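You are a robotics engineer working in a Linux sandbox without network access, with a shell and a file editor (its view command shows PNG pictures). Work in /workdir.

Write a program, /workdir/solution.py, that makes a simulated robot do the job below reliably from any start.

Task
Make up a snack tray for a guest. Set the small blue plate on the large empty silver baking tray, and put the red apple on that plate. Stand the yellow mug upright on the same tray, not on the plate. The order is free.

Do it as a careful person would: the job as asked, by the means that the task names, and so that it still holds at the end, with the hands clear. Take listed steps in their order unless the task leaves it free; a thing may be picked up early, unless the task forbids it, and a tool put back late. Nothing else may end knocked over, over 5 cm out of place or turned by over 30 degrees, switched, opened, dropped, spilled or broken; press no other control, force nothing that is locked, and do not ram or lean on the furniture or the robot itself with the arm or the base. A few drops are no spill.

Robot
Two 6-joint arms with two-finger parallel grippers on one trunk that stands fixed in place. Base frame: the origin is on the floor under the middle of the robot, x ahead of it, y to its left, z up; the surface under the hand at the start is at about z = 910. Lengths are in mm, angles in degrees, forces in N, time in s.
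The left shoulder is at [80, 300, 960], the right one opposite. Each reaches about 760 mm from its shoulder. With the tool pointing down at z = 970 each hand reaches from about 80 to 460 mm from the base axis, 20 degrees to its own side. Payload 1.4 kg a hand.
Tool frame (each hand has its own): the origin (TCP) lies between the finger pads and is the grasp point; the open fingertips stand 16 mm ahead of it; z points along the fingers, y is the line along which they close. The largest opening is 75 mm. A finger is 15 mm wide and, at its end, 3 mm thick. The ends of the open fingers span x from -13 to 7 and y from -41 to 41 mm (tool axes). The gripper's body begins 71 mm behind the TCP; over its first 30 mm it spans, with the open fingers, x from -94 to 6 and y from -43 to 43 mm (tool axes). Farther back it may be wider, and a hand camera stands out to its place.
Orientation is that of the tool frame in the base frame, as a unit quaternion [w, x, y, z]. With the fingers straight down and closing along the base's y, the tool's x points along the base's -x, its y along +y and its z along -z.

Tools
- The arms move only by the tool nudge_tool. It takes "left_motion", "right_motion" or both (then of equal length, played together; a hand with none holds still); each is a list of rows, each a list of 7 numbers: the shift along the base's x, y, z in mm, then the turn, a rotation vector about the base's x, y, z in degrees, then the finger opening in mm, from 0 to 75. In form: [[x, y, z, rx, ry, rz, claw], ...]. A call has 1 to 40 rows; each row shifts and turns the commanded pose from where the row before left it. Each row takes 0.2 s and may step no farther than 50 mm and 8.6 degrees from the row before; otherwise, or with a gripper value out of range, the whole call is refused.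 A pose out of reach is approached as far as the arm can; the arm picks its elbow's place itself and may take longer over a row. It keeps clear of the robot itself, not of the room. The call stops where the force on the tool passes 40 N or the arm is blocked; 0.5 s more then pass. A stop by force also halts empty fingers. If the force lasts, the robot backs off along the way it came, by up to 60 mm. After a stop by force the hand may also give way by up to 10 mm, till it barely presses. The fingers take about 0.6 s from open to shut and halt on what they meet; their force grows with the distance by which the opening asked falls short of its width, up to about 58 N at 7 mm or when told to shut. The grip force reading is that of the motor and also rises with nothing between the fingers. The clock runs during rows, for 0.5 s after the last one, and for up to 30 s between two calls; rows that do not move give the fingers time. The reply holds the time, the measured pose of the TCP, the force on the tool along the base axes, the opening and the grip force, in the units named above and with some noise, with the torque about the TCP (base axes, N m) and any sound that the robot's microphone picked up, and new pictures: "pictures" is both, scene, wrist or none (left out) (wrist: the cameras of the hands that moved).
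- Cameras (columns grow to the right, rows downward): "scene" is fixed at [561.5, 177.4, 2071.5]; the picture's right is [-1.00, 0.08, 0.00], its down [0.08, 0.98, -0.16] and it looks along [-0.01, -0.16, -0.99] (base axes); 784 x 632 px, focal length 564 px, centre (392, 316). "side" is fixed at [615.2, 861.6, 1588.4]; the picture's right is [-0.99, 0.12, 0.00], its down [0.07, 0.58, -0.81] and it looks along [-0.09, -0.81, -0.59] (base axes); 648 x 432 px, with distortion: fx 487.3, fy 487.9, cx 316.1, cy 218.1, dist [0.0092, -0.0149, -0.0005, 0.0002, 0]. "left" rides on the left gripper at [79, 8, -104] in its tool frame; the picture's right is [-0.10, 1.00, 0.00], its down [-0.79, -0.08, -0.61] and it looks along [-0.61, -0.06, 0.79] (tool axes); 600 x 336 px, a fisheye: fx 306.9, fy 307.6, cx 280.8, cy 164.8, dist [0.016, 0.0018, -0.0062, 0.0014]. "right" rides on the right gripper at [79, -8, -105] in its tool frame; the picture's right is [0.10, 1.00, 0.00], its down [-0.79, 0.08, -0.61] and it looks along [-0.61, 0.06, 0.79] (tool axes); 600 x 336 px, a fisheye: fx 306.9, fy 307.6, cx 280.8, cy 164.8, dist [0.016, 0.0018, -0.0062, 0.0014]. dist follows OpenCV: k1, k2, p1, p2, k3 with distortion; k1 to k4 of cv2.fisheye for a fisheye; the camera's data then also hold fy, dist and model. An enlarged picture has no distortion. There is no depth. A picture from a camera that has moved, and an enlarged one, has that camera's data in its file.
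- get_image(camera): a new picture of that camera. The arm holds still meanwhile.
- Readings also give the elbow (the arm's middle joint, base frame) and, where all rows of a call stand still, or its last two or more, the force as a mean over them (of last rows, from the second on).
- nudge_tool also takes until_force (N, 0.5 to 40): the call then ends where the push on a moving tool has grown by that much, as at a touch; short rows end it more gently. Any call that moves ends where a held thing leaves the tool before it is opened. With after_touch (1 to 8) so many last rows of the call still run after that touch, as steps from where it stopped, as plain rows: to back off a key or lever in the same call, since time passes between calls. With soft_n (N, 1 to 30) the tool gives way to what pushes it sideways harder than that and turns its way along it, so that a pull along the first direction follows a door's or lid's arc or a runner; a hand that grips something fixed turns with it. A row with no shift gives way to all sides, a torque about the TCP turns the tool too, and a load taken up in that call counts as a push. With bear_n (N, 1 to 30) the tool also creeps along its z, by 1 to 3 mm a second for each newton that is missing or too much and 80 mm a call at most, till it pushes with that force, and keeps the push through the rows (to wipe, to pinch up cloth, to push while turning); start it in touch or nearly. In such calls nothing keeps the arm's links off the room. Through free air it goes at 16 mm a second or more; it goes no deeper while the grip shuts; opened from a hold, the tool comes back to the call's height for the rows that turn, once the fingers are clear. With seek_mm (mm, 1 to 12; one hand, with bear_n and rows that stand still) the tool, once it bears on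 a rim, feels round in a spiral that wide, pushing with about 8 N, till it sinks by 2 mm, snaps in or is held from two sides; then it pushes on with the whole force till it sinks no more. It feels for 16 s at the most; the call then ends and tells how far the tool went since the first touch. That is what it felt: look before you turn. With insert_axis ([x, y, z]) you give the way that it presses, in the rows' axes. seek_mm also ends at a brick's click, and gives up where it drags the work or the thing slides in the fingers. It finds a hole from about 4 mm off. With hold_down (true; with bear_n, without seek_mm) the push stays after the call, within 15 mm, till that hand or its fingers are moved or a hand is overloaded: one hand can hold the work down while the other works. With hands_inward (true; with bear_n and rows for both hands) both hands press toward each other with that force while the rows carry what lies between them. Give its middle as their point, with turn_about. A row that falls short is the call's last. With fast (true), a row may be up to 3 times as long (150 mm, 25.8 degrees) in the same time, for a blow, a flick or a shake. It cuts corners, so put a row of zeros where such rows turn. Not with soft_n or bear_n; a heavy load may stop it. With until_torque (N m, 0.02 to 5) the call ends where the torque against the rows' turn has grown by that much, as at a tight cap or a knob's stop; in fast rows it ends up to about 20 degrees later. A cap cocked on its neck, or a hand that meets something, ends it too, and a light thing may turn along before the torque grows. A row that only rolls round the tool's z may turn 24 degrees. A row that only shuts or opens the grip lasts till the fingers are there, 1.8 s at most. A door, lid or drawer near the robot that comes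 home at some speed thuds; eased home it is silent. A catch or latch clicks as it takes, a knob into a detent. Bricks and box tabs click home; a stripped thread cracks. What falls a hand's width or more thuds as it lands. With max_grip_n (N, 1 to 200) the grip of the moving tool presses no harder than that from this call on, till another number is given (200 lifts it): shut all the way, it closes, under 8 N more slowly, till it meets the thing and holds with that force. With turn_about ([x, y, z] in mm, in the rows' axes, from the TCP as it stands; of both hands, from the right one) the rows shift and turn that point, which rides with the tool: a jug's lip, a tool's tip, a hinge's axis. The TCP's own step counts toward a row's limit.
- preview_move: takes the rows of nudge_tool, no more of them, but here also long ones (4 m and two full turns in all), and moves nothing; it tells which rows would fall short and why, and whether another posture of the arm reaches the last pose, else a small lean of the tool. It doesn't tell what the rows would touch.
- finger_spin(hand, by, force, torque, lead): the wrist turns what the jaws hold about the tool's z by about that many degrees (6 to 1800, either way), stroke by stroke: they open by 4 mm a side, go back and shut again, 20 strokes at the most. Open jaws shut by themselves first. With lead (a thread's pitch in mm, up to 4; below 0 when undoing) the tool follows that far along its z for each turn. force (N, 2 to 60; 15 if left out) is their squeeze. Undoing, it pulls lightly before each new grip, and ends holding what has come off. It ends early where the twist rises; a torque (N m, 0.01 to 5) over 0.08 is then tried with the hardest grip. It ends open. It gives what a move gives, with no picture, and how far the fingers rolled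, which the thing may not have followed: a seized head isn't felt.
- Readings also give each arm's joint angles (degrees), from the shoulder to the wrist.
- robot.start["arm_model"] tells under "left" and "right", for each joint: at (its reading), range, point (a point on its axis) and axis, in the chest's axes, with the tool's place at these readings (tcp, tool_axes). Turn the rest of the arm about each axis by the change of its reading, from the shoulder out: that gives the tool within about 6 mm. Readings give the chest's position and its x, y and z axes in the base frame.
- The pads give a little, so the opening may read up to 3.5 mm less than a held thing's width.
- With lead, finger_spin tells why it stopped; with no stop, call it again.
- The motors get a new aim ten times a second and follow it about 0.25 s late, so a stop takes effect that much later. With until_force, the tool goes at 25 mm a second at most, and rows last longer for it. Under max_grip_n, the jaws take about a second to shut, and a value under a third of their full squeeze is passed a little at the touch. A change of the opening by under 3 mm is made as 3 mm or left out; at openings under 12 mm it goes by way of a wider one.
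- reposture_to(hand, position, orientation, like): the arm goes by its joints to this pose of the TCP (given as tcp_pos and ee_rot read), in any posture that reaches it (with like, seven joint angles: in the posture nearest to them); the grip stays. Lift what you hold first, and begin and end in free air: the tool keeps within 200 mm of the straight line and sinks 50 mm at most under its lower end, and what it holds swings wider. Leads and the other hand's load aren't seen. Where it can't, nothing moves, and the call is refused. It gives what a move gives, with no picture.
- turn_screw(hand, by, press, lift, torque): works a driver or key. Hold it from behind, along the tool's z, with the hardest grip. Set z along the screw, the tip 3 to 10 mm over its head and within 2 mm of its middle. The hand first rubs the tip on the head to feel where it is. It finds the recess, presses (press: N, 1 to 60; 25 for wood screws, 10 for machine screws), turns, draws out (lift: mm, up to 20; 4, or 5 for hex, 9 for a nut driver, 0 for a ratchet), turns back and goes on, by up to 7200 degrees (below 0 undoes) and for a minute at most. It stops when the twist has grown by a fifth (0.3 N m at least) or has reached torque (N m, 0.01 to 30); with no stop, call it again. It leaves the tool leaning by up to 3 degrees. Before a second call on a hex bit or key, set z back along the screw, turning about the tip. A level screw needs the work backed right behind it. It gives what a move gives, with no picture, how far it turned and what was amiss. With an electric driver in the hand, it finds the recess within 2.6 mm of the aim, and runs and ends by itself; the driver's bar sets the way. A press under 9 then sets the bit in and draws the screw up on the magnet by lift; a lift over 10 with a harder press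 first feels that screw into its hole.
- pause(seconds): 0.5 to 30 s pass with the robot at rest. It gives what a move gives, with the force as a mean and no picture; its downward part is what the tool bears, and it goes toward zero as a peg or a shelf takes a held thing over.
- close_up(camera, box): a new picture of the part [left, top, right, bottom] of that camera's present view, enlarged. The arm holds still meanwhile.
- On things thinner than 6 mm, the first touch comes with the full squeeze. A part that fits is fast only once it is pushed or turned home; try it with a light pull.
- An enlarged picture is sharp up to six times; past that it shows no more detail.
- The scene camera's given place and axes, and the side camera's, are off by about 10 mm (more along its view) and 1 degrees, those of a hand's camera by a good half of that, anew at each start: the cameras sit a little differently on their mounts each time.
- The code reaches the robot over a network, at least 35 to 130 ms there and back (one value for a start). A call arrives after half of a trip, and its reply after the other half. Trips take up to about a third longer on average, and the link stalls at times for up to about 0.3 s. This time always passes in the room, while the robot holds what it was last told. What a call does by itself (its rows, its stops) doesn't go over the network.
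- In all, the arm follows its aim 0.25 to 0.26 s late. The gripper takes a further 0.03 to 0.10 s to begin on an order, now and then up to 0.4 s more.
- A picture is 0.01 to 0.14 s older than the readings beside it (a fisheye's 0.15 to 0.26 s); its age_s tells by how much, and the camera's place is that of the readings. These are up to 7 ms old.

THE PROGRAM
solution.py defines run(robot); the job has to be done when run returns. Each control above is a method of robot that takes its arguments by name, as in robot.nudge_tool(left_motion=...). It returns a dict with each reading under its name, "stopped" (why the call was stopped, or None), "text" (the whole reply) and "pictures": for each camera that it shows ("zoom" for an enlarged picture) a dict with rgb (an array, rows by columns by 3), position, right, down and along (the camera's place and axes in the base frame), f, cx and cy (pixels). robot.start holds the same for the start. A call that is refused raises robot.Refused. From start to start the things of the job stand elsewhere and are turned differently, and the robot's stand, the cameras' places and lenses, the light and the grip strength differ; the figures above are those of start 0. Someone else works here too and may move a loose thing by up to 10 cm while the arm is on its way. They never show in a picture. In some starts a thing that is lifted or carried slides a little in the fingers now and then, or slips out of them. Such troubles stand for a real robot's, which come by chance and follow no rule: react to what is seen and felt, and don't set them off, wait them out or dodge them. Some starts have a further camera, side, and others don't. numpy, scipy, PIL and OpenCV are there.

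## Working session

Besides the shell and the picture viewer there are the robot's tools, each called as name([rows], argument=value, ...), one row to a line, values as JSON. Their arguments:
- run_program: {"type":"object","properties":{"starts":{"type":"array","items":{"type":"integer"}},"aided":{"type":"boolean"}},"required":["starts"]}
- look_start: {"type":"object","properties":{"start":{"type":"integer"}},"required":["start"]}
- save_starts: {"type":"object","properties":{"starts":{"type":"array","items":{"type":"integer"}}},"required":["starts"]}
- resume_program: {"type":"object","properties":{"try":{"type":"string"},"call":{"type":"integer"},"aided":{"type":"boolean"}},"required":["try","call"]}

Start 0 reads:
time_s: 0.0
left_tcp_pos: [306.3, 300.3, 1032.0]
left_ee_rot: [0.001, 0.004, 1.0, 0.003]
left_contact_force: [-0.2, -0.9, 0.4]
left_torque: [0.02, -0.02, 0.0]
left_gripper_width: 75.0
left_finger_force: 0.1
left_joint angles: [0.2, 4.9, 0.0, 87.6, 87.4, 90.4, -0.2]
left_elbow: [101.9, 300.0, 1223.0]
right_tcp_pos: [237.5, -461.1, 1033.3]
right_ee_rot: [0.001, 0.003, 1.0, 0.002]
right_contact_force: [0.4, -0.2, -0.5]
right_torque: [0.0, 0.02, 0.02]
right_gripper_width: 75.0
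right_finger_force: 0.0
right_joint angles: [-36.2, 1.5, 0.0, 90.9, 87.7, 89.8, -35.9]
right_elbow: [82.1, -316.0, 1223.9]
chest position: [0.1, -0.0, 959.9]
chest axes: [[1.0, 0.0, 0.0], [0.0, 1.0, 0.0], [0.0, 0.0, 1.0]]
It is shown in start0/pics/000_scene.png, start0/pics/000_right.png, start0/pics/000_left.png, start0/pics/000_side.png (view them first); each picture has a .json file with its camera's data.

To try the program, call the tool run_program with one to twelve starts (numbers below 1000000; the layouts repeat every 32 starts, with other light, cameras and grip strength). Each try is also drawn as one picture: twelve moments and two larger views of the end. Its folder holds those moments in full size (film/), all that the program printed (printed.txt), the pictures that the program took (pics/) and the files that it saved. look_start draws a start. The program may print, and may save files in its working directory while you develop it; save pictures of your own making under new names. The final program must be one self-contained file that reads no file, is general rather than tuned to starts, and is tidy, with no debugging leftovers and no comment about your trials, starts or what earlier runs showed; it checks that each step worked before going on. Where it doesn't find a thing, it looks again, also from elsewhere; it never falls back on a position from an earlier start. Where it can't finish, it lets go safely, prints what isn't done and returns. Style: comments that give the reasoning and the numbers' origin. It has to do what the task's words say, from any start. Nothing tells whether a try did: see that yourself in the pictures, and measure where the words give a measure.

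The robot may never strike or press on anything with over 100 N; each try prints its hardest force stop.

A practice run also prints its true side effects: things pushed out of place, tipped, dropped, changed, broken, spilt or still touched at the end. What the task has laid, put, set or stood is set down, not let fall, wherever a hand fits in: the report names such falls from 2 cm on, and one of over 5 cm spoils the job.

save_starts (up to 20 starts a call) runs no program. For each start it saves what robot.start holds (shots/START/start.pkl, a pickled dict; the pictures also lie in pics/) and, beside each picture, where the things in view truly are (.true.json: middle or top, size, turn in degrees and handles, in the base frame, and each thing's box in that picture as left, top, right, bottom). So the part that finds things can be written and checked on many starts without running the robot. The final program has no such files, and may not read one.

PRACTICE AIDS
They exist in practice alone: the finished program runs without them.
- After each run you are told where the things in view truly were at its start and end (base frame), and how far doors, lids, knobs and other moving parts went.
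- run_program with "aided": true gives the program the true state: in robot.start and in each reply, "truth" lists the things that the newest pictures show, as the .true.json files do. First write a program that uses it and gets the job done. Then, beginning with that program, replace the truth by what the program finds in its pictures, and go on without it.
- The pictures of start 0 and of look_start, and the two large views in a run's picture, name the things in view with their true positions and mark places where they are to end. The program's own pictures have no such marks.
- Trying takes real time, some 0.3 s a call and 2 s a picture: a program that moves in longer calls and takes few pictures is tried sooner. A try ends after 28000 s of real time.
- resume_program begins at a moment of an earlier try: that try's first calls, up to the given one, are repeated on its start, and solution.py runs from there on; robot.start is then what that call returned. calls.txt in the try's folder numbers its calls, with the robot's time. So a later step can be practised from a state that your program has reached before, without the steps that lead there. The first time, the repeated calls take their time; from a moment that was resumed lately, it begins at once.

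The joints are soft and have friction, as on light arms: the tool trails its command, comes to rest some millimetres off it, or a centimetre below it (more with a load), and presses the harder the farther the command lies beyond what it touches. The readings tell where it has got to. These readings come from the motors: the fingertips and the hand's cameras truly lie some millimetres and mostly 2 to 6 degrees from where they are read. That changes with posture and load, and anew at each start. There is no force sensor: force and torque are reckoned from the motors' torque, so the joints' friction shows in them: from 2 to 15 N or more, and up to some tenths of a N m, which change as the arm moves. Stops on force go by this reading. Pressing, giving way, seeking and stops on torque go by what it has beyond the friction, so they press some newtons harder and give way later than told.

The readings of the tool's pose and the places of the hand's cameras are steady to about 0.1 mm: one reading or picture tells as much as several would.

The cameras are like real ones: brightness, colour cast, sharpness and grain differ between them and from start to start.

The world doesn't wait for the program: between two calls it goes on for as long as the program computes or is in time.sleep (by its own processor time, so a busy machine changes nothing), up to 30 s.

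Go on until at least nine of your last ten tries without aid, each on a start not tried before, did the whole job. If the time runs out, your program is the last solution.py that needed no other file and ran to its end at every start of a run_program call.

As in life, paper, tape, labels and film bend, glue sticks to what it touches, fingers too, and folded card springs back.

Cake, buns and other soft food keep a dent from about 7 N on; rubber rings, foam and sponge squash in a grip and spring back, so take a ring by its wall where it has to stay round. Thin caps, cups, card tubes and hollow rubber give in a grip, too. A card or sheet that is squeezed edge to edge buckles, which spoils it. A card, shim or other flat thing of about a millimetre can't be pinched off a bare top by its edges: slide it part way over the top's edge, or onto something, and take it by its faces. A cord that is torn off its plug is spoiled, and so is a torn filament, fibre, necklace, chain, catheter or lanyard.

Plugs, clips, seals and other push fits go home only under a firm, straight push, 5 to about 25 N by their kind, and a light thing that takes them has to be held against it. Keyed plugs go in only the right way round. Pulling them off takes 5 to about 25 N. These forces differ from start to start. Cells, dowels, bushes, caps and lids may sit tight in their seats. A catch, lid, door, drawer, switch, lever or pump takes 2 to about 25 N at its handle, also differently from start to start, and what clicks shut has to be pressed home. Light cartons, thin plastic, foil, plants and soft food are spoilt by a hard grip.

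```bash
cd /workdir; ls -laR . | head -50; cat start0/pics/*.json; nproc; free -g; python3 -c "import cv2, numpy, scipy; print(cv2.__version__, numpy.__version__, scipy.__version__)"; pip list 2>/dev/null
```

```text
.:
total 16
drwxr-xr-x  4 agent agent 4096 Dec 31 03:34 .
drwxr-xr-x 22 root  root  4096 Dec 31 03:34 ..
drwxr-xr-x  2 agent agent 4096 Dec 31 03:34 pics
drwxr-xr-x  3 agent agent 4096 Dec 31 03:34 start0

./pics:
total 8
drwxr-xr-x 2 agent agent 4096 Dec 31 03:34 .
drwxr-xr-x 4 agent agent 4096 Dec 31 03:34 ..

./start0:
total 12
drwxr-xr-x 3 agent agent 4096 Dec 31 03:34 .
drwxr-xr-x 4 agent agent 4096 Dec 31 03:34 ..
drwxr-xr-x 2 agent agent 4096 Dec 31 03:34 pics

./start0/pics:
total 1724
drwxr-xr-x 2 agent agent   4096 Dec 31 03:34 .
drwxr-xr-x 3 agent agent   4096 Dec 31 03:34 ..
-rw-r--r-- 1 agent agent    272 Jan  1  1970 000_left.json
-rw-r--r-- 1 agent agent 279864 Jan  1  1970 000_left.png
-rw-r--r-- 1 agent agent    272 Jan  1  1970 000_right.json
-rw-r--r-- 1 agent agent 282323 Jan  1  1970 000_right.png
-rw-r--r-- 1 agent agent    196 Jan  1  1970 000_scene.json
-rw-r--r-- 1 agent agent 746074 Jan  1  1970 000_scene.png
-rw-r--r-- 1 agent agent    274 Jan  1  1970 000_side.json
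-rw-r--r-- 1 agent agent 423728 Jan  1  1970 000_side.png
{"position": [226.6, 309.5, 1135.8], "right": [0.1048, 0.9945, 0.0087], "down": [0.7853, -0.0882, 0.6128], "along": [0.6102, -0.0574, -0.7902], "f": 306.9, "cx": 280.8, "cy": 164.8, "fy": 307.6, "dist": [0.016, 0.0018, -0.0062, 0.0014], "model": "fisheye", "age_s": 0.186}{"position": [157.7, -468.9, 1139.1], "right": [-0.0912, 0.9958, 0.0047], "down": [0.7866, 0.0692, 0.6136], "along": [0.6107, 0.0597, -0.7896], "f": 306.9, "cx": 280.8, "cy": 164.8, "fy": 307.6, "dist": [0.016, 0.0018, -0.0062, 0.0014], "model": "fisheye", "age_s": 0.228}{"position": [561.5, 177.4, 2071.5], "right": [-0.9969, 0.0786, 0.0], "down": [0.0776, 0.9838, -0.1618], "along": [-0.0127, -0.1613, -0.9868], "f": 563.6, "cx": 392.0, "cy": 316.0, "age_s": 0.049}{"position": [615.2, 861.6, 1588.4], "right": [-0.9932, 0.1163, 0.0], "down": [0.0681, 0.5816, -0.8106], "along": [-0.0942, -0.8051, -0.5856], "f": 487.3, "cx": 316.1, "cy": 218.1, "fy": 487.9, "dist": [0.0092, -0.0149, -0.0005, 0.0002, 0], "model": "radial", "age_s": 0.04}2
               total        used        free      shared  buff/cache   available
Mem:               3           0           3           0           0           3
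Swap:              0           0           0
4.12.0 2.3.5 1.16.1
```

View /workdir/start0/pics/000_scene.png

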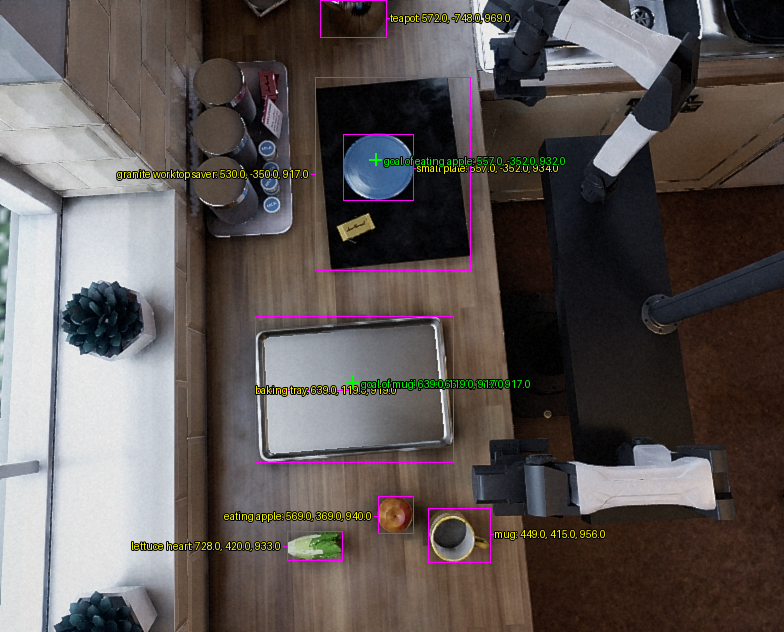

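View /workdir/start0/pics/000_side.png

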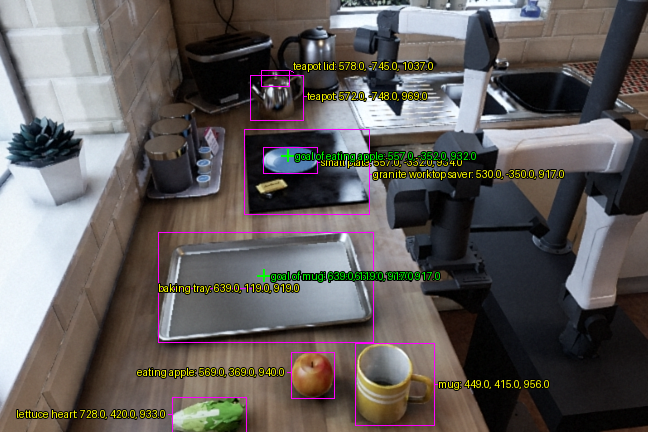

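View /workdir/start0/pics/000_left.png

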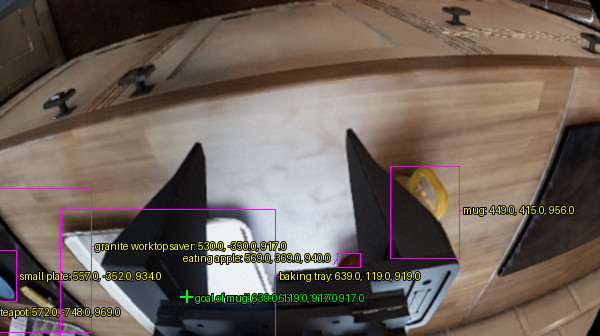

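View /workdir/start0/pics/000_right.png

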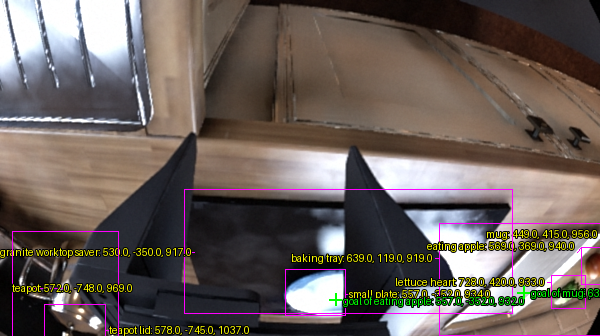

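save_starts(starts=[0,1,2,3,4,5,6,7,8,9,10,11,12,13,14,15,16,17,18,19])

```text
shots/0: start.pkl, pics/000_scene.true.json, pics/000_right.true.json, pics/000_left.true.json, pics/000_side.true.json
shots/1: start.pkl, pics/000_scene.true.json, pics/000_right.true.json, pics/000_left.true.json, pics/000_side.true.json
shots/2: start.pkl, pics/000_scene.true.json, pics/000_right.true.json, pics/000_left.true.json, pics/000_side.true.json
shots/3: start.pkl, pics/000_scene.true.json, pics/000_right.true.json, pics/000_left.true.json, pics/000_side.true.json
shots/4: start.pkl, pics/000_scene.true.json, pics/000_right.true.json, pics/000_left.true.json, pics/000_side.true.json
shots/5: start.pkl, pics/000_scene.true.json, pics/000_right.true.json, pics/000_left.true.json, pics/000_side.true.json
shots/6: start.pkl, pics/000_scene.true.json, pics/000_right.true.json, pics/000_left.true.json, pics/000_side.true.json
shots/7: start.pkl, pics/000_scene.true.json, pics/000_right.true.json, pics/000_left.true.json, pics/000_side.true.json
shots/8: start.pkl, pics/000_scene.true.json, pics/000_right.true.json, pics/000_left.true.json, pics/000_side.true.json
shots/9: start.pkl, pics/000_scene.true.json, pics/000_right.true.json, pics/000_left.true.json, pics/000_side.true.json
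shots/10: start.pkl, pics/000_scene.true.json, pics/000_right.true.json, pics/000_left.true.json, pics/000_side.true.json
shots/11: start.pkl, pics/000_scene.true.json, pics/000_right.true.json, pics/000_left.true.json, pics/000_side.true.json
shots/12: start.pkl, pics/000_scene.true.json, pics/000_right.true.json, pics/000_left.true.json, pics/000_side.true.json
shots/13: start.pkl, pics/000_scene.true.json, pics/000_right.true.json, pics/000_left.true.json, pics/000_side.true.json
shots/14: start.pkl, pics/000_scene.true.json, pics/000_right.true.json, pics/000_left.true.json, pics/000_side.true.json
shots/15: start.pkl, pics/000_scene.true.json, pics/000_right.true.json, pics/000_left.true.json, pics/000_side.true.json
shots/16: start.pkl, pics/000_scene.true.json, pics/000_right.true.json, pics/000_left.true.json, pics/000_side.true.json
shots/17: start.pkl, pics/000_scene.true.json, pics/000_right.true.json, pics/000_left.true.json, pics/000_side.true.json
shots/18: start.pkl, pics/000_scene.true.json, pics/000_right.true.json, pics/000_left.true.json, pics/000_side.true.json
shots/19: start.pkl, pics/000_scene.true.json, pics/000_right.true.json, pics/000_left.true.json, pics/000_side.true.json
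```

```bash
cd /workdir; ls shots shots/0 shots/0/pics; cat shots/0/pics/000_scene.true.json; echo; python3 -c "
import pickle, numpy as np
d=pickle.load(open('shots/0/start.pkl','rb'))
for k,v in d.items():
    if k=='pictures':
        for c,p in v.items(): print(c,{a:(b if a!='rgb' else b.shape) for a,b in p.items()})
    else: print(k,repr(v))
"
```

```text
shots:
0
1
10
11
12
13
14
15
16
17
18
19
2
3
4
5
6
7
8
9

shots/0:
pics
start.pkl

shots/0/pics:
000_left.json
000_left.png
000_left.true.json
000_right.json
000_right.png
000_right.true.json
000_scene.json
000_scene.png
000_scene.true.json
000_side.json
000_side.png
000_side.true.json
{"time_s": 0.0, "things": [{"name": "small plate", "centre": [557.0, -352.0, 934.0], "size": [150.0, 150.0, 19.0], "yaw": -14.0, "tilt": 0, "foot_top_z": [924.0, 943.0], "box": [343, 134, 413, 200]}, {"name": "baking tray", "centre": [639.0, 119.0, 919.0], "size": [390.0, 270.0, 18.0], "yaw": -179.0, "tilt": 0, "foot_top_z": [910.0, 928.0], "box": [255, 316, 453, 462]}, {"name": "eating apple", "centre": [569.0, 369.0, 940.0], "size": [67.0, 64.0, 60.0], "yaw": -100.0, "tilt": 0, "foot_top_z": [910.0, 970.0], "box": [378, 496, 413, 533]}, {"name": "mug", "centre": [449.0, 415.0, 956.0], "size": [116.0, 80.0, 92.0], "yaw": 161.0, "tilt": 0, "foot_top_z": [910.0, 1002.0], "handles": [[401.0, 432.0, 962.0]], "box": [428, 508, 490, 562]}, {"name": "granite worktop saver", "centre": [530.0, -350.0, 917.0], "size": [300.0, 420.0, 14.0], "yaw": -178.0, "tilt": 0, "foot_top_z": [910.0, 924.0], "box": [315, 77, 470, 270]}, {"name": "teapot lid", "centre": [578.0, -745.0, 1037.0], "size": [92.0, 92.0, 41.0], "yaw": -180.0, "tilt": 0, "foot_top_z": [1017.0, 1058.0]}, {"name": "lettuce heart", "centre": [728.0, 420.0, 933.0], "size": [105.0,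 48.0, 46.0], "yaw": -180.0, "tilt": 0, "foot_top_z": [910.0, 956.0], "box": [287, 531, 342, 560]}, {"name": "teapot", "centre": [572.0, -748.0, 969.0], "size": [207.0, 122.0, 118.0], "yaw": -152.0, "tilt": 0, "foot_top_z": [910.0, 1028.0], "handles": [[487.0, -793.0, 990.0]], "box": [320, 0, 386, 37]}]}
stopped None
text 'time_s: 0.0\nleft_tcp_pos: [306.3, 300.3, 1032.0]\nleft_ee_rot: [0.001, 0.004, 1.0, 0.003]\nleft_contact_force: [-0.2, -0.9, 0.4]\nleft_torque: [0.02, -0.02, 0.0]\nleft_gripper_width: 75.0\nleft_finger_force: 0.1\nleft_joint angles: [0.2, 4.9, 0.0, 87.6, 87.4, 90.4, -0.2]\nleft_elbow: [101.9, 300.0, 1223.0]\nright_tcp_pos: [237.5, -461.1, 1033.3]\nright_ee_rot: [0.001, 0.003, 1.0, 0.002]\nright_contact_force: [0.4, -0.2, -0.5]\nright_torque: [0.0, 0.02, 0.02]\nright_gripper_width: 75.0\nright_finger_force: 0.0\nright_joint angles: [-36.2, 1.5, 0.0, 90.9, 87.7, 89.8, -35.9]\nright_elbow: [82.1, -316.0, 1223.9]\nchest position: [0.1, -0.0, 959.9]\nchest axes: [[1.0, 0.0, 0.0], [0.0, 1.0, 0.0], [0.0, 0.0, 1.0]]'
time_s 0.0
left_tcp_pos [306.3, 300.3, 1032.0]
left_ee_rot [0.001, 0.004, 1.0, 0.003]
left_contact_force [-0.2, -0.9, 0.4]
left_torque [0.02, -0.02, 0.0]
left_gripper_width 75.0
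left_finger_force 0.1
left_joint angles [0.2, 4.9, 0.0, 87.6, 87.4, 90.4, -0.2]
left_elbow [101.9, 300.0, 1223.0]
right_tcp_pos [237.5, -461.1, 1033.3]
right_ee_rot [0.001, 0.003, 1.0, 0.002]
right_contact_force [0.4, -0.2, -0.5]
right_torque [0.0, 0.02, 0.02]
right_gripper_width 75.0
right_finger_force 0.0
right_joint angles [-36.2, 1.5, 0.0, 90.9, 87.7, 89.8, -35.9]
right_elbow [82.1, -316.0, 1223.9]
chest position [0.1, -0.0, 959.9]
chest axes [[1.0, 0.0, 0.0], [0.0, 1.0, 0.0], [0.0, 0.0, 1.0]]
scene {'position': array([ 561.5,  177.4, 2071.5]), 'right': array([-0.9969,  0.0786,  0.    ]), 'down': array([ 0.0776,  0.9838, -0.1618]), 'along': array([-0.0127, -0.1613, -0.9868]), 'f': 563.6, 'cx': 392.0, 'cy': 316.0, 'age_s': 0.049, 'rgb': (632, 784, 3)}
right {'position': array([ 157.7, -468.9, 1139.1]), 'right': array([-0.0912,  0.9958,  0.0047]), 'down': array([0.7866, 0.0692, 0.6136]), 'along': array([ 0.6107,  0.0597, -0.7896]), 'f': 306.9, 'cx': 280.8, 'cy': 164.8, 'fy': 307.6, 'dist': array([ 0.016 ,  0.0018, -0.0062,  0.0014]), 'model': 'fisheye', 'age_s': 0.228, 'rgb': (336, 600, 3)}
left {'position': array([ 226.6,  309.5, 1135.8]), 'right': array([0.1048, 0.9945, 0.0087]), 'down': array([ 0.7853, -0.0882,  0.6128]), 'along': array([ 0.6102, -0.0574, -0.7902]), 'f': 306.9, 'cx': 280.8, 'cy': 164.8, 'fy': 307.6, 'dist': array([ 0.016 ,  0.0018, -0.0062,  0.0014]), 'model': 'fisheye', 'age_s': 0.186, 'rgb': (336, 600, 3)}
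side {'position': array([ 615.2,  861.6, 1588.4]), 'right': array([-0.9932,  0.1163,  0.    ]), 'down': array([ 0.0681,  0.5816, -0.8106]), 'along': array([-0.0942, -0.8051, -0.5856]), 'f': 487.3, 'cx': 316.1, 'cy': 218.1, 'fy': 487.9, 'dist': array([ 0.0092, -0.0149, -0.0005,  0.0002,  0.    ]), 'model': 'radial', 'age_s': 0.04, 'rgb': (432, 648, 3)}
arm_model {'left': {'at': [0.23, 4.87, 0.0, 87.59, 87.44, 90.44, -0.19], 'range': [[-148.0, 173.0], [-88.0, 118.0], [0.0, 0.0], [2.0, 175.0], [-88.0, 88.0], [2.0, 178.0], [-118.0, 118.0]], 'point': [[60.0, 300.0, -40.9], [80.0, 299.9, 0.0], [80.0, 299.9, 0.0], [102.4, 299.8, 263.0], [349.8, 298.8, 312.5], [389.4, 298.7, 238.5], [349.9, 299.1, 203.2]], 'axis': [[0.0, 0.0, -1.0], [0.004, 1.0, 0.0], [0.0, 0.0, 0.0], [0.004, 1.0, 0.0], [0.004, 1.0, 0.0], [1.0, -0.004, 0.0017], [-0.0017, -0.0077, 1.0]], 'slides': [False, False, False, False, False, False, False], 'tcp': [306.2, 300.4, 72.1], 'tool_axes': [[-1.0, 0.0073, -0.0017], [0.0073, 0.9999, 0.0077], [0.0017, 0.0077, -1.0]]}, 'right': {'at': [-36.21, 1.5, 0.0, 90.86, 87.68, 89.77, -35.86], 'range': [[-148.0, 173.0], [-88.0, 118.0], [0.0, 0.0], [2.0, 175.0], [-88.0, 88.0], [2.0, 178.0], [-118.0, 118.0]], 'point': [[60.0, -300.0, -40.9], [76.2, -311.8, 0.0], [76.2, -311.8, 0.0], [81.7, -315.9, 263.9], [281.3, -461.9, 313.8], [313.1, -485.3, 239.7], [281.3, -461.8, 204.5]], 'axis': [[0.0, 0.0, 1.0], [0.5907, 0.8069, 0.0], [0.0, 0.0, 0.0], [0.5907, 0.8069, 0.0], [0.5907, 0.8069, 0.0], [-0.8069, 0.5907, 0.0008], [0.0017, 0.0037, -1.0]], 'slides': [False, False, False, False, False, False, False], 'tcp': [237.5, -461.0, 73.4], 'tool_axes': [[-1.0, 0.006, -0.0017], [0.006, 1.0, 0.0037], [0.0017, 0.0037, -1.0]]}}
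```

save_starts(starts=[20,21,22,23,24,25,26,27,28,29,30,31,32,33,34,35,36,37,38,39])

```text
shots/20: start.pkl, pics/000_scene.true.json, pics/000_right.true.json, pics/000_left.true.json, pics/000_side.true.json
shots/21: start.pkl, pics/000_scene.true.json, pics/000_right.true.json, pics/000_left.true.json, pics/000_side.true.json
shots/22: start.pkl, pics/000_scene.true.json, pics/000_right.true.json, pics/000_left.true.json, pics/000_side.true.json
shots/23: start.pkl, pics/000_scene.true.json, pics/000_right.true.json, pics/000_left.true.json, pics/000_side.true.json
shots/24: start.pkl, pics/000_scene.true.json, pics/000_right.true.json, pics/000_left.true.json, pics/000_side.true.json
shots/25: start.pkl, pics/000_scene.true.json, pics/000_right.true.json, pics/000_left.true.json, pics/000_side.true.json
shots/26: start.pkl, pics/000_scene.true.json, pics/000_right.true.json, pics/000_left.true.json, pics/000_side.true.json
shots/27: start.pkl, pics/000_scene.true.json, pics/000_right.true.json, pics/000_left.true.json, pics/000_side.true.json
shots/28: start.pkl, pics/000_scene.true.json, pics/000_right.true.json, pics/000_left.true.json, pics/000_side.true.json
shots/29: start.pkl, pics/000_scene.true.json, pics/000_right.true.json, pics/000_left.true.json, pics/000_side.true.json
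shots/30: start.pkl, pics/000_scene.true.json, pics/000_right.true.json, pics/000_left.true.json, pics/000_side.true.json
shots/31: start.pkl, pics/000_scene.true.json, pics/000_right.true.json, pics/000_left.true.json, pics/000_side.true.json
shots/32: start.pkl, pics/000_scene.true.json, pics/000_right.true.json, pics/000_left.true.json, pics/000_side.true.json
start 33: the simulator could not run this start; take another
shots/34: start.pkl, pics/000_scene.true.json, pics/000_right.true.json, pics/000_left.true.json, pics/000_side.true.json
shots/35: start.pkl, pics/000_scene.true.json, pics/000_right.true.json, pics/000_left.true.json, pics/000_side.true.json
shots/36: start.pkl, pics/000_scene.true.json, pics/000_right.true.json, pics/000_left.true.json, pics/000_side.true.json
shots/37: start.pkl, pics/000_scene.true.json, pics/000_right.true.json, pics/000_left.true.json, pics/000_side.true.json
shots/38: start.pkl, pics/000_scene.true.json, pics/000_right.true.json, pics/000_left.true.json, pics/000_side.true.json
shots/39: start.pkl, pics/000_scene.true.json, pics/000_right.true.json, pics/000_left.true.json, pics/000_side.true.json
```

```bash
cd /workdir; mkdir -p dev view; cat > dev/summ.py <<'E'
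import pickle, json, os, numpy as np
for s in sorted(int(x) for x in os.listdir('shots')):
    if not os.path.exists(f'shots/{s}/start.pkl'): continue
    d=pickle.load(open(f'shots/{s}/start.pkl','rb'))
    th={}
    for c in d['pictures']:
        for t in json.load(open(f'shots/{s}/pics/000_{c}.true.json'))['things']: th[t['name']]=t
    sc=d['pictures']['scene']
    print(s, 'L',d['left_tcp_pos'],'R',d['right_tcp_pos'],'cam',sc['position'],sc['along'],round(sc['f']),sc['rgb'].shape, 'side' in d['pictures'] and d['pictures']['side']['position'])
    print('    ', ' | '.join(f"{n} {[int(x) for x in t['centre']]} {[int(x) for x in t['size']]} {int(t['yaw'])}" for n,t in sorted(th.items()) if n not in('teapot lid',)))
E
python3 dev/summ.py
```

```text
0 L [306.3, 300.3, 1032.0] R [237.5, -461.1, 1033.3] cam [ 561.5  177.4 2071.5] [-0.0127 -0.1613 -0.9868] 564 (632, 784, 3) [ 615.2  861.6 1588.4]
     baking tray [639, 119, 919] [390, 270, 18] -179 | eating apple [569, 369, 940] [67, 64, 60] -100 | granite worktop saver [530, -350, 917] [300, 420, 14] -178 | lettuce heart [728, 420, 933] [105, 48, 46] -180 | mug [449, 415, 956] [116, 80, 92] 161 | small plate [557, -352, 934] [150, 150, 19] -14 | teapot [572, -748, 969] [207, 122, 118] -152
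1 L [307.7, 302.7, 885.3] R [302.9, -300.1, 884.0] cam [ 514.2  -53.3 1988.1] [-0.0499  0.078  -0.9957] 640 (632, 784, 3) [1025.9  303.4 1779.8]Traceback (most recent call last):
  File "/workdir/dev/summ.py", line 10, in <module>
    print('    ', ' | '.join(f"{n} {[int(x) for x in t['centre']]} {[int(x) for x in t['size']]} {int(t['yaw'])}" for n,t in sorted(th.items()) if n not in('teapot lid',)))
                  ~~~~~~~~~~^^^^^^^^^^^^^^^^^^^^^^^^^^^^^^^^^^^^^^^^^^^^^^^^^^^^^^^^^^^^^^^^^^^^^^^^^^^^^^^^^^^^^^^^^^^^^^^^^^^^^^^^^^^^^^^^^^^^^^^^^^^^^^^^^^^^^^^^^^^^^^^
  File "/workdir/dev/summ.py", line 10, in <genexpr>
    print('    ', ' | '.join(f"{n} {[int(x) for x in t['centre']]} {[int(x) for x in t['size']]} {int(t['yaw'])}" for n,t in sorted(th.items()) if n not in('teapot lid',)))
                                                                                     ~^^^^^^^^
KeyError: 'size'
```

```bash
cd /workdir; cat > dev/mont.py <<'E'
import sys, cv2, numpy as np
def mont(files, cols, scale, out, labels=None):
    ims=[]
    for i,f in enumerate(files):
        im=cv2.imread(f) if isinstance(f,str) else f
        im=cv2.resize(im,None,fx=scale,fy=scale,interpolation=cv2.INTER_AREA if scale<1 else cv2.INTER_CUBIC)
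        if labels: cv2.putText(im,str(labels[i]),(5,20),0,0.7,(0,255,255),2)
        ims.append(im)
    h=max(i.shape[0] for i in ims); w=max(i.shape[1] for i in ims)
    rows=(len(ims)+cols-1)//cols
    M=np.zeros((rows*h,cols*w,3),np.uint8)
    for k,im in enumerate(ims):
        M[k//cols*h:k//cols*h+im.shape[0],k%cols*w:k%cols*w+im.shape[1]]=im
    cv2.imwrite(out,M)
if __name__=='__main__':
    mont(sys.argv[4:],int(sys.argv[2]),float(sys.argv[3]),sys.argv[1],[f.split('/')[-1][:-4] for f in sys.argv[4:]])
E
python3 -c "
import sys; sys.path.insert(0,'dev')
from mont import mont
for k in range(3):
    S=list(range(k*12,min(k*12+12,33)))
    mont([f'shots/{s}/pics/000_scene.png' for s in S],4,0.62,f'view/m{k}.png',S)
"
```

```text
(no output)
```

```bash
cd /workdir; sed -i "s/{\[int(x) for x in t\['size'\]\]} {int(t\['yaw'\])}/{[int(x) for x in t.get('size',[])]} {int(t.get('yaw',0))}/; s/t\['centre'\]/t.get('centre',[])/" dev/summ.py; python3 dev/summ.py
```

```text
0 L [306.3, 300.3, 1032.0] R [237.5, -461.1, 1033.3] cam [ 561.5  177.4 2071.5] [-0.0127 -0.1613 -0.9868] 564 (632, 784, 3) [ 615.2  861.6 1588.4]
     baking tray [639, 119, 919] [390, 270, 18] -179 | eating apple [569, 369, 940] [67, 64, 60] -100 | granite worktop saver [530, -350, 917] [300, 420, 14] -178 | lettuce heart [728, 420, 933] [105, 48, 46] -180 | mug [449, 415, 956] [116, 80, 92] 161 | small plate [557, -352, 934] [150, 150, 19] -14 | teapot [572, -748, 969] [207, 122, 118] -152
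1 L [307.7, 302.7, 885.3] R [302.9, -300.1, 884.0] cam [ 514.2  -53.3 1988.1] [-0.0499  0.078  -0.9957] 640 (632, 784, 3) [1025.9  303.4 1779.8]
     baking tray [530, 84, 919] [390, 270, 18] -5 | crockery cupboard left door [394, 362, 498] [] 0 | crockery cupboard right door [394, -154, 498] [] 0 | eating apple [651, 392, 940] [67, 64, 60] 123 | granite worktop saver [580, -300, 917] [300, 420, 14] -178 | mug [477, 426, 956] [116, 80, 92] -99 | small plate [517, -316, 934] [150, 150, 19] -127 | wrapped biscuit [665, -165, 928] [56, 34, 9] -120
2 L [306.2, 300.2, 885.1] R [253.9, -480.2, 884.6] cam [ 492.6 -410.  1969. ] [ 0.006   0.3275 -0.9448] 537 (632, 784, 3) [  79.6  649.1 1526. ]
     baking tray [580, 20, 919] [390, 270, 18] -180 | crockery cupboard left door [394, 262, 498] [] 0 | eating apple [713, 282, 940] [67, 64, 60] 2 | granite worktop saver [580, -400, 917] [300, 420, 14] -178 | mug [458, 321, 956] [116, 80, 92] -90 | sink cupboard left door [132, -612, 498] [] 0 | small plate [571, -424, 934] [150, 150, 19] -117
3 L [292.9, 375.4, 884.3] R [282.8, -446.5, 979.5] cam [ 345.4 -114.1 2027.3] [ 0.1301  0.1495 -0.9802] 479 (632, 784, 3) [ 701.4 -592.  1806.7]
     baking tray [544, 107, 919] [390, 270, 18] -167 | crockery cupboard left door [394, 362, 498] [] 0 | eating apple [642, 465, 940] [67, 64, 60] -62 | granite worktop saver [580, -300, 917] [300, 420, 14] -178 | mug [433, 380, 956] [116, 80, 92] -133 | small plate [511, -333, 934] [150, 150, 19] 89 | teapot [622, -698, 969] [207, 122, 118] -152
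4 L [305.6, 300.5, 884.7] R [305.8, -297.7, 884.3] cam [ 614.7 -344.9 1966.5] [-0.1338  0.2872 -0.9485] 554 (632, 784, 3) [ -13.4 -780.9 2000.9]
     baking tray [565, 60, 919] [390, 270, 18] -1 | crockery cupboard left door [394, 262, 498] [] 0 | crockery cupboard right door [394, -254, 498] [] 0 | eating apple [668, 354, 940] [67, 64, 60] 100 | granite worktop saver [580, -400, 917] [300, 420, 14] -178 | mug [554, 283, 956] [116, 80, 92] 85 | small plate [580, -427, 934] [150, 150, 19] -141 | wrapped biscuit [665, -265, 928] [56, 34, 9] -120
5 L [305.4, 298.2, 887.5] R [271.0, -462.4, 885.0] cam [ 379.9  -39.5 2037.8] [ 0.0937  0.0513 -0.9943] 602 (632, 784, 3) [ -28.9  500.4 1713. ]
     baking tray [574, 45, 919] [390, 270, 18] -93 | crockery cupboard left door [394, 262, 498] [] 0 | eating apple [637, 393, 940] [67, 64, 60] -114 | granite worktop saver [580, -400, 917] [300, 420, 14] -178 | mug [507, 353, 956] [116, 80, 92] 150 | sink cupboard left door [132, -612, 498] [] 0 | small plate [514, -345, 934] [150, 150, 19] -165 | wrapped biscuit [665, -265, 928] [56, 34, 9] -120
6 L [306.3, 300.0, 1032.6] R [237.0, -464.2, 1034.8] cam [ 125.7  -39.8 1929.8] [ 0.3473 -0.0778 -0.9345] 689 (632, 784, 3) [ 310.3 -637.7 1839.6]
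     baking tray [538, 1, 919] [390, 270, 18] 2 | eating apple [688, 198, 940] [67, 64, 60] -167 | granite worktop saver [530, -450, 917] [300, 420, 14] -178 | lettuce heart [728, 320, 933] [105, 48, 46] -180 | mug [392, 253, 956] [116, 80, 92] -22 | small plate [479, -501, 934] [150, 150, 19] 8 | wrapped biscuit [615, -315, 928] [56, 34, 9] -120
7 L [307.7, 300.0, 885.6] R [276.3, -456.2, 885.5] cam [ 165.4  -74.2 2007.2] [ 0.3218  0.0826 -0.9432] 736 (632, 784, 3) [ 784.4 -572.9 1818. ]
     baking tray [520, 65, 919] [390, 270, 18] 12 | crockery cupboard left door [394, 312, 498] [] 0 | eating apple [642, 406, 940] [67, 64, 60] -149 | granite worktop saver [580, -350, 917] [300, 420, 14] -178 | mug [513, 437, 956] [116, 80, 92] 143 | sink cupboard left door [132, -562, 498] [] 0 | small plate [509, -349, 934] [150, 150, 19] -64
8 L [306.3, 300.2, 1033.2] R [236.8, -462.7, 1034.6] cam [ 731.4 -174.6 2022.5] [-0.2609  0.1543 -0.953 ] 639 (632, 784, 3) [ 148.5 -698.9 1668.7]
     baking tray [574, 77, 919] [390, 270, 18] 165 | eating apple [679, 328, 940] [67, 64, 60] -127 | granite worktop saver [530, -350, 917] [300, 420, 14] -178 | lettuce heart [728, 420, 933] [105, 48, 46] -180 | mug [485, 386, 956] [116, 80, 92] -80 | small plate [499, -373, 934] [150, 150, 19] -134
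9 L [309.1, 297.8, 885.9] R [267.4, -466.8, 885.2] cam [ 452.4   34.9 2080.2] [ 0.0151 -0.0557 -0.9983] 580 (632, 784, 3) [ 218.8  849.4 2085.9]
     baking tray [525, 95, 919] [390, 270, 18] 85 | crockery cupboard left door [394, 312, 498] [] 0 | eating apple [783, 256, 940] [67, 64, 60] 80 | granite worktop saver [580, -350, 917] [300, 420, 14] -178 | mug [553, 442, 956] [116, 80, 92] 21 | sink cupboard left door [132, -562, 498] [] 0 | small plate [508, -397, 934] [150, 150, 19] 128
10 L [299.4, 244.2, 884.7] R [306.8, -299.0, 884.1] cam [ 664.1   -3.2 1991.8] [-0.2274  0.0576 -0.9721] 586 (632, 784, 3) [ 474.4 -564.8 1778. ]
     baking tray [544, 122, 919] [390, 270, 18] 107 | crockery cupboard left door [394, 312, 498] [] 0 | crockery cupboard right door [394, -204, 498] [] 0 | eating apple [616, 427, 940] [67, 64, 60] 18 | granite worktop saver [580, -350, 917] [300, 420, 14] -178 | mug [441, 440, 956] [116, 80, 92] 125 | small plate [496, -320, 934] [150, 150, 19] 11 | wrapped biscuit [665, -215, 928] [56, 34, 9] -120
11 L [302.3, 299.9, 888.2] R [258.7, -475.2, 885.1] cam [ 341.2 -228.2 2036. ] [ 0.1527  0.1569 -0.9757] 561 (632, 784, 3) [ 752.1 -824.3 1637.3]
     baking tray [595, 27, 919] [390, 270, 18] 17 | crockery cupboard left door [394, 262, 498] [] 0 | eating apple [671, 269, 940] [67, 64, 60] 10 | granite worktop saver [580, -400, 917] [300, 420, 14] -178 | mug [468, 435, 956] [116, 80, 92] 177 | sink cupboard left door [132, -612, 498] [] 0 | small plate [543, -421, 934] [150, 150, 19] 26
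12 L [310.2, 299.2, 1032.9] R [236.2, -461.3, 1033.5] cam [ 576.8  168.2 2106.4] [-0.1128 -0.1358 -0.9843] 569 (632, 784, 3) [ 636.3 -858.7 1586.7]
     baking tray [629, 81, 919] [390, 270, 18] 9 | eating apple [617, 411, 940] [67, 64, 60] 145 | granite worktop saver [530, -350, 917] [300, 420, 14] -178 | lettuce heart [728, 420, 933] [105, 48, 46] -180 | mug [472, 463, 956] [116, 80, 92] 133 | small plate [529, -363, 934] [150, 150, 19] 81
13 L [306.9, 302.0, 885.2] R [264.7, -470.0, 884.9] cam [ 573.2  163.  2063.5] [-0.1272 -0.147  -0.9809] 538 (632, 784, 3) [ 675.4 -844.  1591.1]
     baking tray [568, 14, 919] [390, 270, 18] -163 | crockery cupboard left door [394, 262, 498] [] 0 | eating apple [622, 392, 940] [67, 64, 60] -2 | granite worktop saver [580, -400, 917] [300, 420, 14] -178 | mug [442, 417, 956] [116, 80, 92] 67 | sink cupboard left door [132, -612, 498] [] 0 | small plate [498, -395, 934] [150, 150, 19] -9 | wrapped biscuit [663, -268, 937] [56, 34, 9] -160
14 L [306.2, 300.5, 884.7] R [253.9, -480.4, 885.1] cam [ 428.4  -22.2 2067.2] [ 0.1085  0.0018 -0.9941] 645 (632, 784, 3) [ 684.  -653.1 1871.4]
     baking tray [681, 1, 919] [390, 270, 18] -170 | crockery cupboard left door [394, 262, 498] [] 0 | eating apple [627, 387, 940] [67, 64, 60] -26 | granite worktop saver [580, -400, 917] [300, 420, 14] -178 | mug [542, 274, 956] [116, 80, 92] -173 | sink cupboard left door [132, -612, 498] [] 0 | small plate [535, -430, 934] [150, 150, 19] -37
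15 L [305.4, 301.8, 1032.8] R [236.6, -463.1, 1034.9] cam [ 688.2  -11.  1947.7] [-0.2927 -0.0733 -0.9534] 677 (632, 784, 3) [ 696.7  551.1 1629.3]
     baking tray [492, -81, 919] [390, 270, 18] 170 | eating apple [580, 226, 940] [67, 64, 60] -89 | granite worktop saver [530, -550, 917] [300, 420, 14] -178 | lettuce heart [728, 220, 933] [105, 48, 46] -180 | mug [406, 178, 956] [116, 80, 92] -98 | small plate [448, -450, 934] [150, 150, 19] -106 | wrapped biscuit [615, -415, 928] [56, 34, 9] -120
16 L [300.7, 244.2, 885.1] R [283.6, -571.7, 886.3] cam [ 542.3   92.9 2067.4] [-0.0261 -0.1317 -0.9909] 595 (632, 784, 3) [ 131.8  474.3 1815.7]
     baking tray [596, -121, 919] [390, 270, 18] -178 | crockery cupboard left door [394, 162, 498] [] 0 | eating apple [731, 139, 940] [67, 64, 60] -58 | granite worktop saver [580, -500, 917] [300, 420, 14] -178 | mug [433, 325, 956] [116, 80, 92] 134 | sink cupboard left door [132, -712, 498] [] 0 | small plate [490, -401, 934] [150, 150, 19] -5 | wrapped biscuit [665, -365, 928] [56, 34, 9] -120
17 L [306.2, 298.1, 885.7] R [253.2, -483.9, 886.0] cam [ 366.8  109.6 2023.6] [ 0.1279 -0.1785 -0.9756] 629 (632, 784, 3) [ 841.  -882.9 2032. ]
     baking tray [523, 9, 919] [390, 270, 18] 14 | crockery cupboard left door [394, 262, 498] [] 0 | eating apple [674, 268, 940] [67, 64, 60] 143 | granite worktop saver [580, -400, 917] [300, 420, 14] -178 | mug [551, 408, 956] [116, 80, 92] 27 | sink cupboard left door [132, -612, 498] [] 0 | small plate [520, -451, 934] [150, 150, 19] 153
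18 L [306.2, 302.6, 884.3] R [303.7, -297.8, 884.3] cam [ 599.3   31.6 1989.7] [-0.0954 -0.0724 -0.9928] 557 (632, 784, 3) [ 345.3  642.8 1657.1]
     baking tray [561, 30, 919] [390, 270, 18] -178 | crockery cupboard left door [394, 262, 498] [] 0 | crockery cupboard right door [394, -254, 498] [] 0 | eating apple [667, 324, 940] [67, 64, 60] 79 | granite worktop saver [580, -400, 917] [300, 420, 14] -178 | mug [530, 364, 956] [116, 80, 92] 161 | small plate [581, -424, 934] [150, 150, 19] 100 | wrapped biscuit [665, -265, 928] [56, 34, 9] -120
19 L [306.6, 298.9, 1033.1] R [236.9, -462.8, 1034.4] cam [ 830.5  -37.9 1953.4] [-0.341  -0.0372 -0.9393] 668 (632, 784, 3) [ 158.5 -830.2 2085.1]
     baking tray [634, -18, 919] [390, 270, 18] -179 | eating apple [560, 246, 940] [67, 64, 60] 30 | granite worktop saver [530, -450, 917] [300, 420, 14] -178 | lettuce heart [728, 320, 933] [105, 48, 46] -180 | mug [376, 214, 956] [116, 80, 92] 71 | small plate [467, -462, 934] [150, 150, 19] -20 | wrapped biscuit [615, -315, 928] [56, 34, 9] -120
20 L [305.7, 302.8, 884.0] R [307.6, -297.3, 884.5] cam [ 246.9   39.3 1948.8] [ 0.2655  0.0421 -0.9632] 722 (632, 784, 3) [ 637.4  886.9 1527.7]
     baking tray [608, 87, 919] [390, 270, 18] 12 | crockery cupboard left door [394, 312, 498] [] 0 | crockery cupboard right door [394, -204, 498] [] 0 | eating apple [581, 346, 940] [67, 64, 60] 120 | granite worktop saver [580, -350, 917] [300, 420, 14] -178 | mug [434, 456, 956] [116, 80, 92] -105 | small plate [514, -251, 934] [150, 150, 19] 118 | wrapped biscuit [665, -215, 928] [56, 34, 9] -120
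21 L [306.2, 300.3, 1033.0] R [234.7, -461.2, 1034.3] cam [ 580.7 -179.4 2031.1] [-0.1001  0.1521 -0.9833] 650 (632, 784, 3) [ 349.3 1102.2 1753.8]
     baking tray [479, 47, 919] [390, 270, 18] 169 | eating apple [716, 348, 940] [67, 64, 60] -173 | granite worktop saver [530, -350, 917] [300, 420, 14] -178 | lettuce heart [728, 420, 933] [105, 48, 46] -180 | mug [461, 390, 956] [116, 80, 92] -126 | small plate [503, -393, 934] [150, 150, 19] 64
22 L [303.8, 299.7, 1033.2] R [236.7, -463.7, 1034.5] cam [ 512.2   38.  2049.9] [-0.075  -0.1065 -0.9915] 528 (632, 784, 3) [ 372.7 -617.5 1847.5]
     baking tray [556, -21, 919] [390, 270, 18] -14 | eating apple [633, 221, 940] [67, 64, 60] 69 | granite worktop saver [530, -450, 917] [300, 420, 14] -178 | lettuce heart [728, 320, 933] [105, 48, 46] -180 | mug [487, 391, 956] [116, 80, 92] 86 | small plate [453, -429, 934] [150, 150, 19] -107 | wrapped biscuit [615, -315, 928] [56, 34, 9] -120
23 L [308.4, 299.6, 885.5] R [272.3, -460.9, 980.5] cam [ 169.7  163.1 2324.4] [ 0.2301 -0.126  -0.965 ] 826 (632, 784, 3) [ 557.6 -725.  1695.7]
     baking tray [534, 77, 919] [390, 270, 18] -176 | crockery cupboard left door [394, 362, 498] [] 0 | eating apple [613, 400, 940] [67, 64, 60] -151 | granite worktop saver [580, -300, 917] [300, 420, 14] -178 | mug [484, 379, 956] [116, 80, 92] 53 | small plate [499, -369, 934] [150, 150, 19] 81 | teapot [622, -698, 969] [207, 122, 118] -152
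24 L [236.6, 462.3, 1034.3] R [306.8, -302.4, 884.6] cam [ 750.5  251.5 1974.8] [-0.2147 -0.1701 -0.9617] 671 (632, 784, 3) [ 870.1 -950.1 1829.4]
     baking tray [624, 85, 919] [390, 270, 18] -177 | crockery cupboard right door [394, -204, 498] [] 0 | eating apple [738, 310, 940] [67, 64, 60] -118 | granite worktop saver [580, -350, 917] [300, 420, 14] -178 | mug [426, 322, 956] [116, 80, 92] 20 | small plate [490, -287, 934] [150, 150, 19] -4 | wrapped biscuit [665, -215, 928] [56, 34, 9] -120
25 L [306.8, 300.1, 885.6] R [256.4, -482.7, 887.6] cam [ 507.1 -190.  2031.6] [-0.0581  0.1741 -0.983 ] 614 (632, 784, 3) [ 825.2 -753.4 1660.8]
     baking tray [584, -2, 919] [390, 270, 18] -174 | crockery cupboard left door [394, 262, 498] [] 0 | eating apple [660, 340, 940] [67, 64, 60] 175 | granite worktop saver [580, -400, 917] [300, 420, 14] -178 | mug [507, 239, 956] [116, 80, 92] -158 | sink cupboard left door [132, -612, 498] [] 0 | small plate [497, -374, 934] [150, 150, 19] 16
26 L [307.7, 297.5, 885.5] R [275.8, -455.7, 980.1] cam [ 536.7   91.8 2030. ] [-0.0448 -0.0728 -0.9963] 489 (632, 784, 3) [ 289.1  662.8 1715.1]
     baking tray [595, 113, 919] [390, 270, 18] 9 | crockery cupboard left door [394, 362, 498] [] 0 | eating apple [694, 374, 940] [67, 64, 60] -159 | granite worktop saver [580, -300, 917] [300, 420, 14] -178 | mug [458, 370, 956] [116, 80, 92] -76 | small plate [532, -346, 934] [150, 150, 19] -177 | teapot [622, -698, 969] [207, 122, 118] -152
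27 L [306.5, 302.1, 884.6] R [281.3, -577.1, 886.3] cam [ 561.6 -302.5 2026.4] [-0.1008  0.2073 -0.9731] 572 (632, 784, 3) [ 581.4  692.5 1575.5]
     baking tray [533, -70, 919] [390, 270, 18] -4 | crockery cupboard left door [394, 212, 498] [] 0 | eating apple [646, 277, 940] [67, 64, 60] -9 | granite worktop saver [580, -450, 917] [300, 420, 14] -178 | mug [520, 187, 956] [116, 80, 92] -132 | sink cupboard left door [132, -662, 498] [] 0 | small plate [534, -485, 934] [150, 150, 19] -18 | teapot [622, -848, 969] [207, 122, 118] -152
28 L [307.3, 300.2, 885.0] R [305.1, -302.3, 884.6] cam [ 646.  -148.2 1979.4] [-0.1903  0.0965 -0.977 ] 654 (632, 784, 3) [ 507.2  488.8 1801.8]
     baking tray [595, 44, 919] [390, 270, 18] -168 | crockery cupboard left door [394, 262, 498] [] 0 | crockery cupboard right door [394, -254, 498] [] 0 | eating apple [619, 273, 940] [67, 64, 60] 64 | granite worktop saver [580, -400, 917] [300, 420, 14] -178 | mug [469, 322, 956] [116, 80, 92] -151 | small plate [574, -417, 934] [150, 150, 19] -13 | wrapped biscuit [665, -265, 928] [56, 34, 9] -120
29 L [305.2, 299.6, 885.0] R [306.7, -298.1, 884.1] cam [ 659.5 -241.9 1926.1] [-0.2478  0.2327 -0.9404] 721 (632, 784, 3) [ 779.7  697.4 1636.6]
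     baking tray [580, 20, 919] [390, 270, 18] -180 | crockery cupboard left door [394, 262, 498] [] 0 | crockery cupboard right door [394, -254, 498] [] 0 | eating apple [612, 216, 940] [67, 64, 60] -95 | granite worktop saver [580, -400, 917] [300, 420, 14] -178 | mug [522, 408, 956] [116, 80, 92] 106 | small plate [508, -303, 934] [150, 150, 19] -116 | wrapped biscuit [665, -265, 928] [56, 34, 9] -120
30 L [290.5, 376.1, 885.5] R [308.7, -300.1, 884.8] cam [ 626.4 -125.3 1992.2] [-0.137   0.1693 -0.976 ] 818 (632, 784, 3) [ 965.9  458.5 1752. ]
     baking tray [579, 26, 919] [390, 270, 18] -12 | crockery cupboard left door [394, 262, 498] [] 0 | crockery cupboard right door [394, -254, 498] [] 0 | eating apple [634, 269, 940] [67, 64, 60] -34 | granite worktop saver [580, -400, 917] [300, 420, 14] -178 | mug [425, 279, 956] [116, 80, 92] 160 | small plate [520, -295, 934] [150, 150, 19] -156 | wrapped biscuit [665, -265, 928] [56, 34, 9] -120
31 L [308.1, 298.2, 885.2] R [306.8, -302.5, 884.4] cam [ 712.1   75.1 1952.7] [-0.1335 -0.0148 -0.9909] 704 (632, 784, 3) [ 711.9  782.2 1514.3]
     baking tray [626, 28, 919] [390, 270, 18] 11 | crockery cupboard left door [394, 262, 498] [] 0 | crockery cupboard right door [394, -254, 498] [] 0 | eating apple [646, 348, 940] [67, 64, 60] 117 | granite worktop saver [580, -400, 917] [300, 420, 14] -178 | mug [509, 355, 956] [116, 80, 92] -36 | small plate [505, -286, 934] [150, 150, 19] 19 | wrapped biscuit [665, -265, 928] [56, 34, 9] -120
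32 L [306.2, 302.3, 1032.5] R [237.3, -460.8, 1033.3] cam [ 666.5   84.8 2075.2] [-0.1548 -0.0756 -0.9851] 661 (632, 784, 3) [ 612.1  807.2 1672.9]
     baking tray [639, 119, 919] [390, 270, 18] -179 | eating apple [569, 369, 940] [67, 64, 60] -100 | granite worktop saver [530, -350, 917] [300, 420, 14] -178 | lettuce heart [728, 420, 933] [105, 48, 46] -180 | mug [449, 415, 956] [116, 80, 92] 161 | small plate [557, -352, 934] [150, 150, 19] -14 | teapot [572, -748, 969] [207, 122, 118] -152
34 L [307.0, 297.9, 885.0] R [253.6, -480.4, 884.5] cam [ 610.1  154.6 1998.2] [-0.0998 -0.2066 -0.9733] 541 (632, 784, 3) [ 807.6 -597.8 1817.6]
     baking tray [580, 20, 919] [390, 270, 18] -180 | crockery cupboard left door [394, 262, 498] [] 0 | eating apple [713, 282, 940] [67, 64, 60] 2 | granite worktop saver [580, -400, 917] [300, 420, 14] -178 | mug [458, 321, 956] [116, 80, 92] -90 | sink cupboard left door [132, -612, 498] [] 0 | small plate [571, -424, 934] [150, 150, 19] -117
35 L [292.8, 375.1, 884.2] R [281.9, -448.0, 979.8] cam [ 753.  -184.6 1999.8] [-0.3028  0.2259 -0.9259] 604 (632, 784, 3) [ 758.8 1078.4 1851.5]
     baking tray [544, 107, 919] [390, 270, 18] -167 | crockery cupboard left door [394, 362, 498] [] 0 | eating apple [642, 465, 940] [67, 64, 60] -62 | granite worktop saver [580, -300, 917] [300, 420, 14] -178 | mug [433, 380, 956] [116, 80, 92] -133 | small plate [511, -333, 934] [150, 150, 19] 89 | teapot [622, -698, 969] [207, 122, 118] -152
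36 L [306.6, 299.8, 885.4] R [306.2, -300.3, 884.8] cam [ 544.3 -335.6 1976.1] [-0.059   0.2756 -0.9595] 523 (632, 784, 3) [ 780.5  587.3 1699.7]
     baking tray [565, 60, 919] [390, 270, 18] -1 | crockery cupboard left door [394, 262, 498] [] 0 | crockery cupboard right door [394, -254, 498] [] 0 | eating apple [668, 354, 940] [67, 64, 60] 100 | granite worktop saver [580, -400, 917] [300, 420, 14] -178 | mug [554, 283, 956] [116, 80, 92] 85 | small plate [580, -427, 934] [150, 150, 19] -141 | wrapped biscuit [665, -265, 928] [56, 34, 9] -120
37 L [302.6, 300.2, 887.2] R [271.1, -462.7, 884.6] cam [ 650.5  107.7 2024.2] [-0.1929 -0.0864 -0.9774] 667 (632, 784, 3) [ 528.8 -645.2 1807.9]
     baking tray [574, 45, 919] [390, 270, 18] -93 | crockery cupboard left door [394, 262, 498] [] 0 | eating apple [637, 393, 940] [67, 64, 60] -114 | granite worktop saver [580, -400, 917] [300, 420, 14] -178 | mug [507, 353, 956] [116, 80, 92] 150 | sink cupboard left door [132, -612, 498] [] 0 | small plate [514, -345, 934] [150, 150, 19] -165 | wrapped biscuit [665, -265, 928] [56, 34, 9] -120
38 L [306.0, 298.0, 1032.8] R [237.0, -463.5, 1035.0] cam [ 587.3 -324.  1983.4] [-0.0424  0.2117 -0.9764] 567 (632, 784, 3) [ -62.9 -672.2 2101. ]
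     baking tray [538, 1, 919] [390, 270, 18] 2 | eating apple [688, 198, 940] [67, 64, 60] -167 | granite worktop saver [530, -450, 917] [300, 420, 14] -178 | lettuce heart [728, 320, 933] [105, 48, 46] -180 | mug [392, 253, 956] [116, 80, 92] -22 | small plate [479, -501, 934] [150, 150, 19] 8 | wrapped biscuit [615, -315, 928] [56, 34, 9] -120
39 L [307.8, 302.6, 885.7] R [277.1, -454.9, 885.5] cam [ 325.6  231.  2032.4] [ 0.1674 -0.2081 -0.9637] 678 (632, 784, 3) [ -50.   576.6 1694.1]
     baking tray [520, 65, 919] [390, 270, 18] 12 | crockery cupboard left door [394, 312, 498] [] 0 | eating apple [642, 406, 940] [67, 64, 60] -149 | granite worktop saver [580, -350, 917] [300, 420, 14] -178 | mug [513, 437, 956] [116, 80, 92] 143 | sink cupboard left door [132, -562, 498] [] 0 | small plate [509, -349, 934] [150, 150, 19] -64
```

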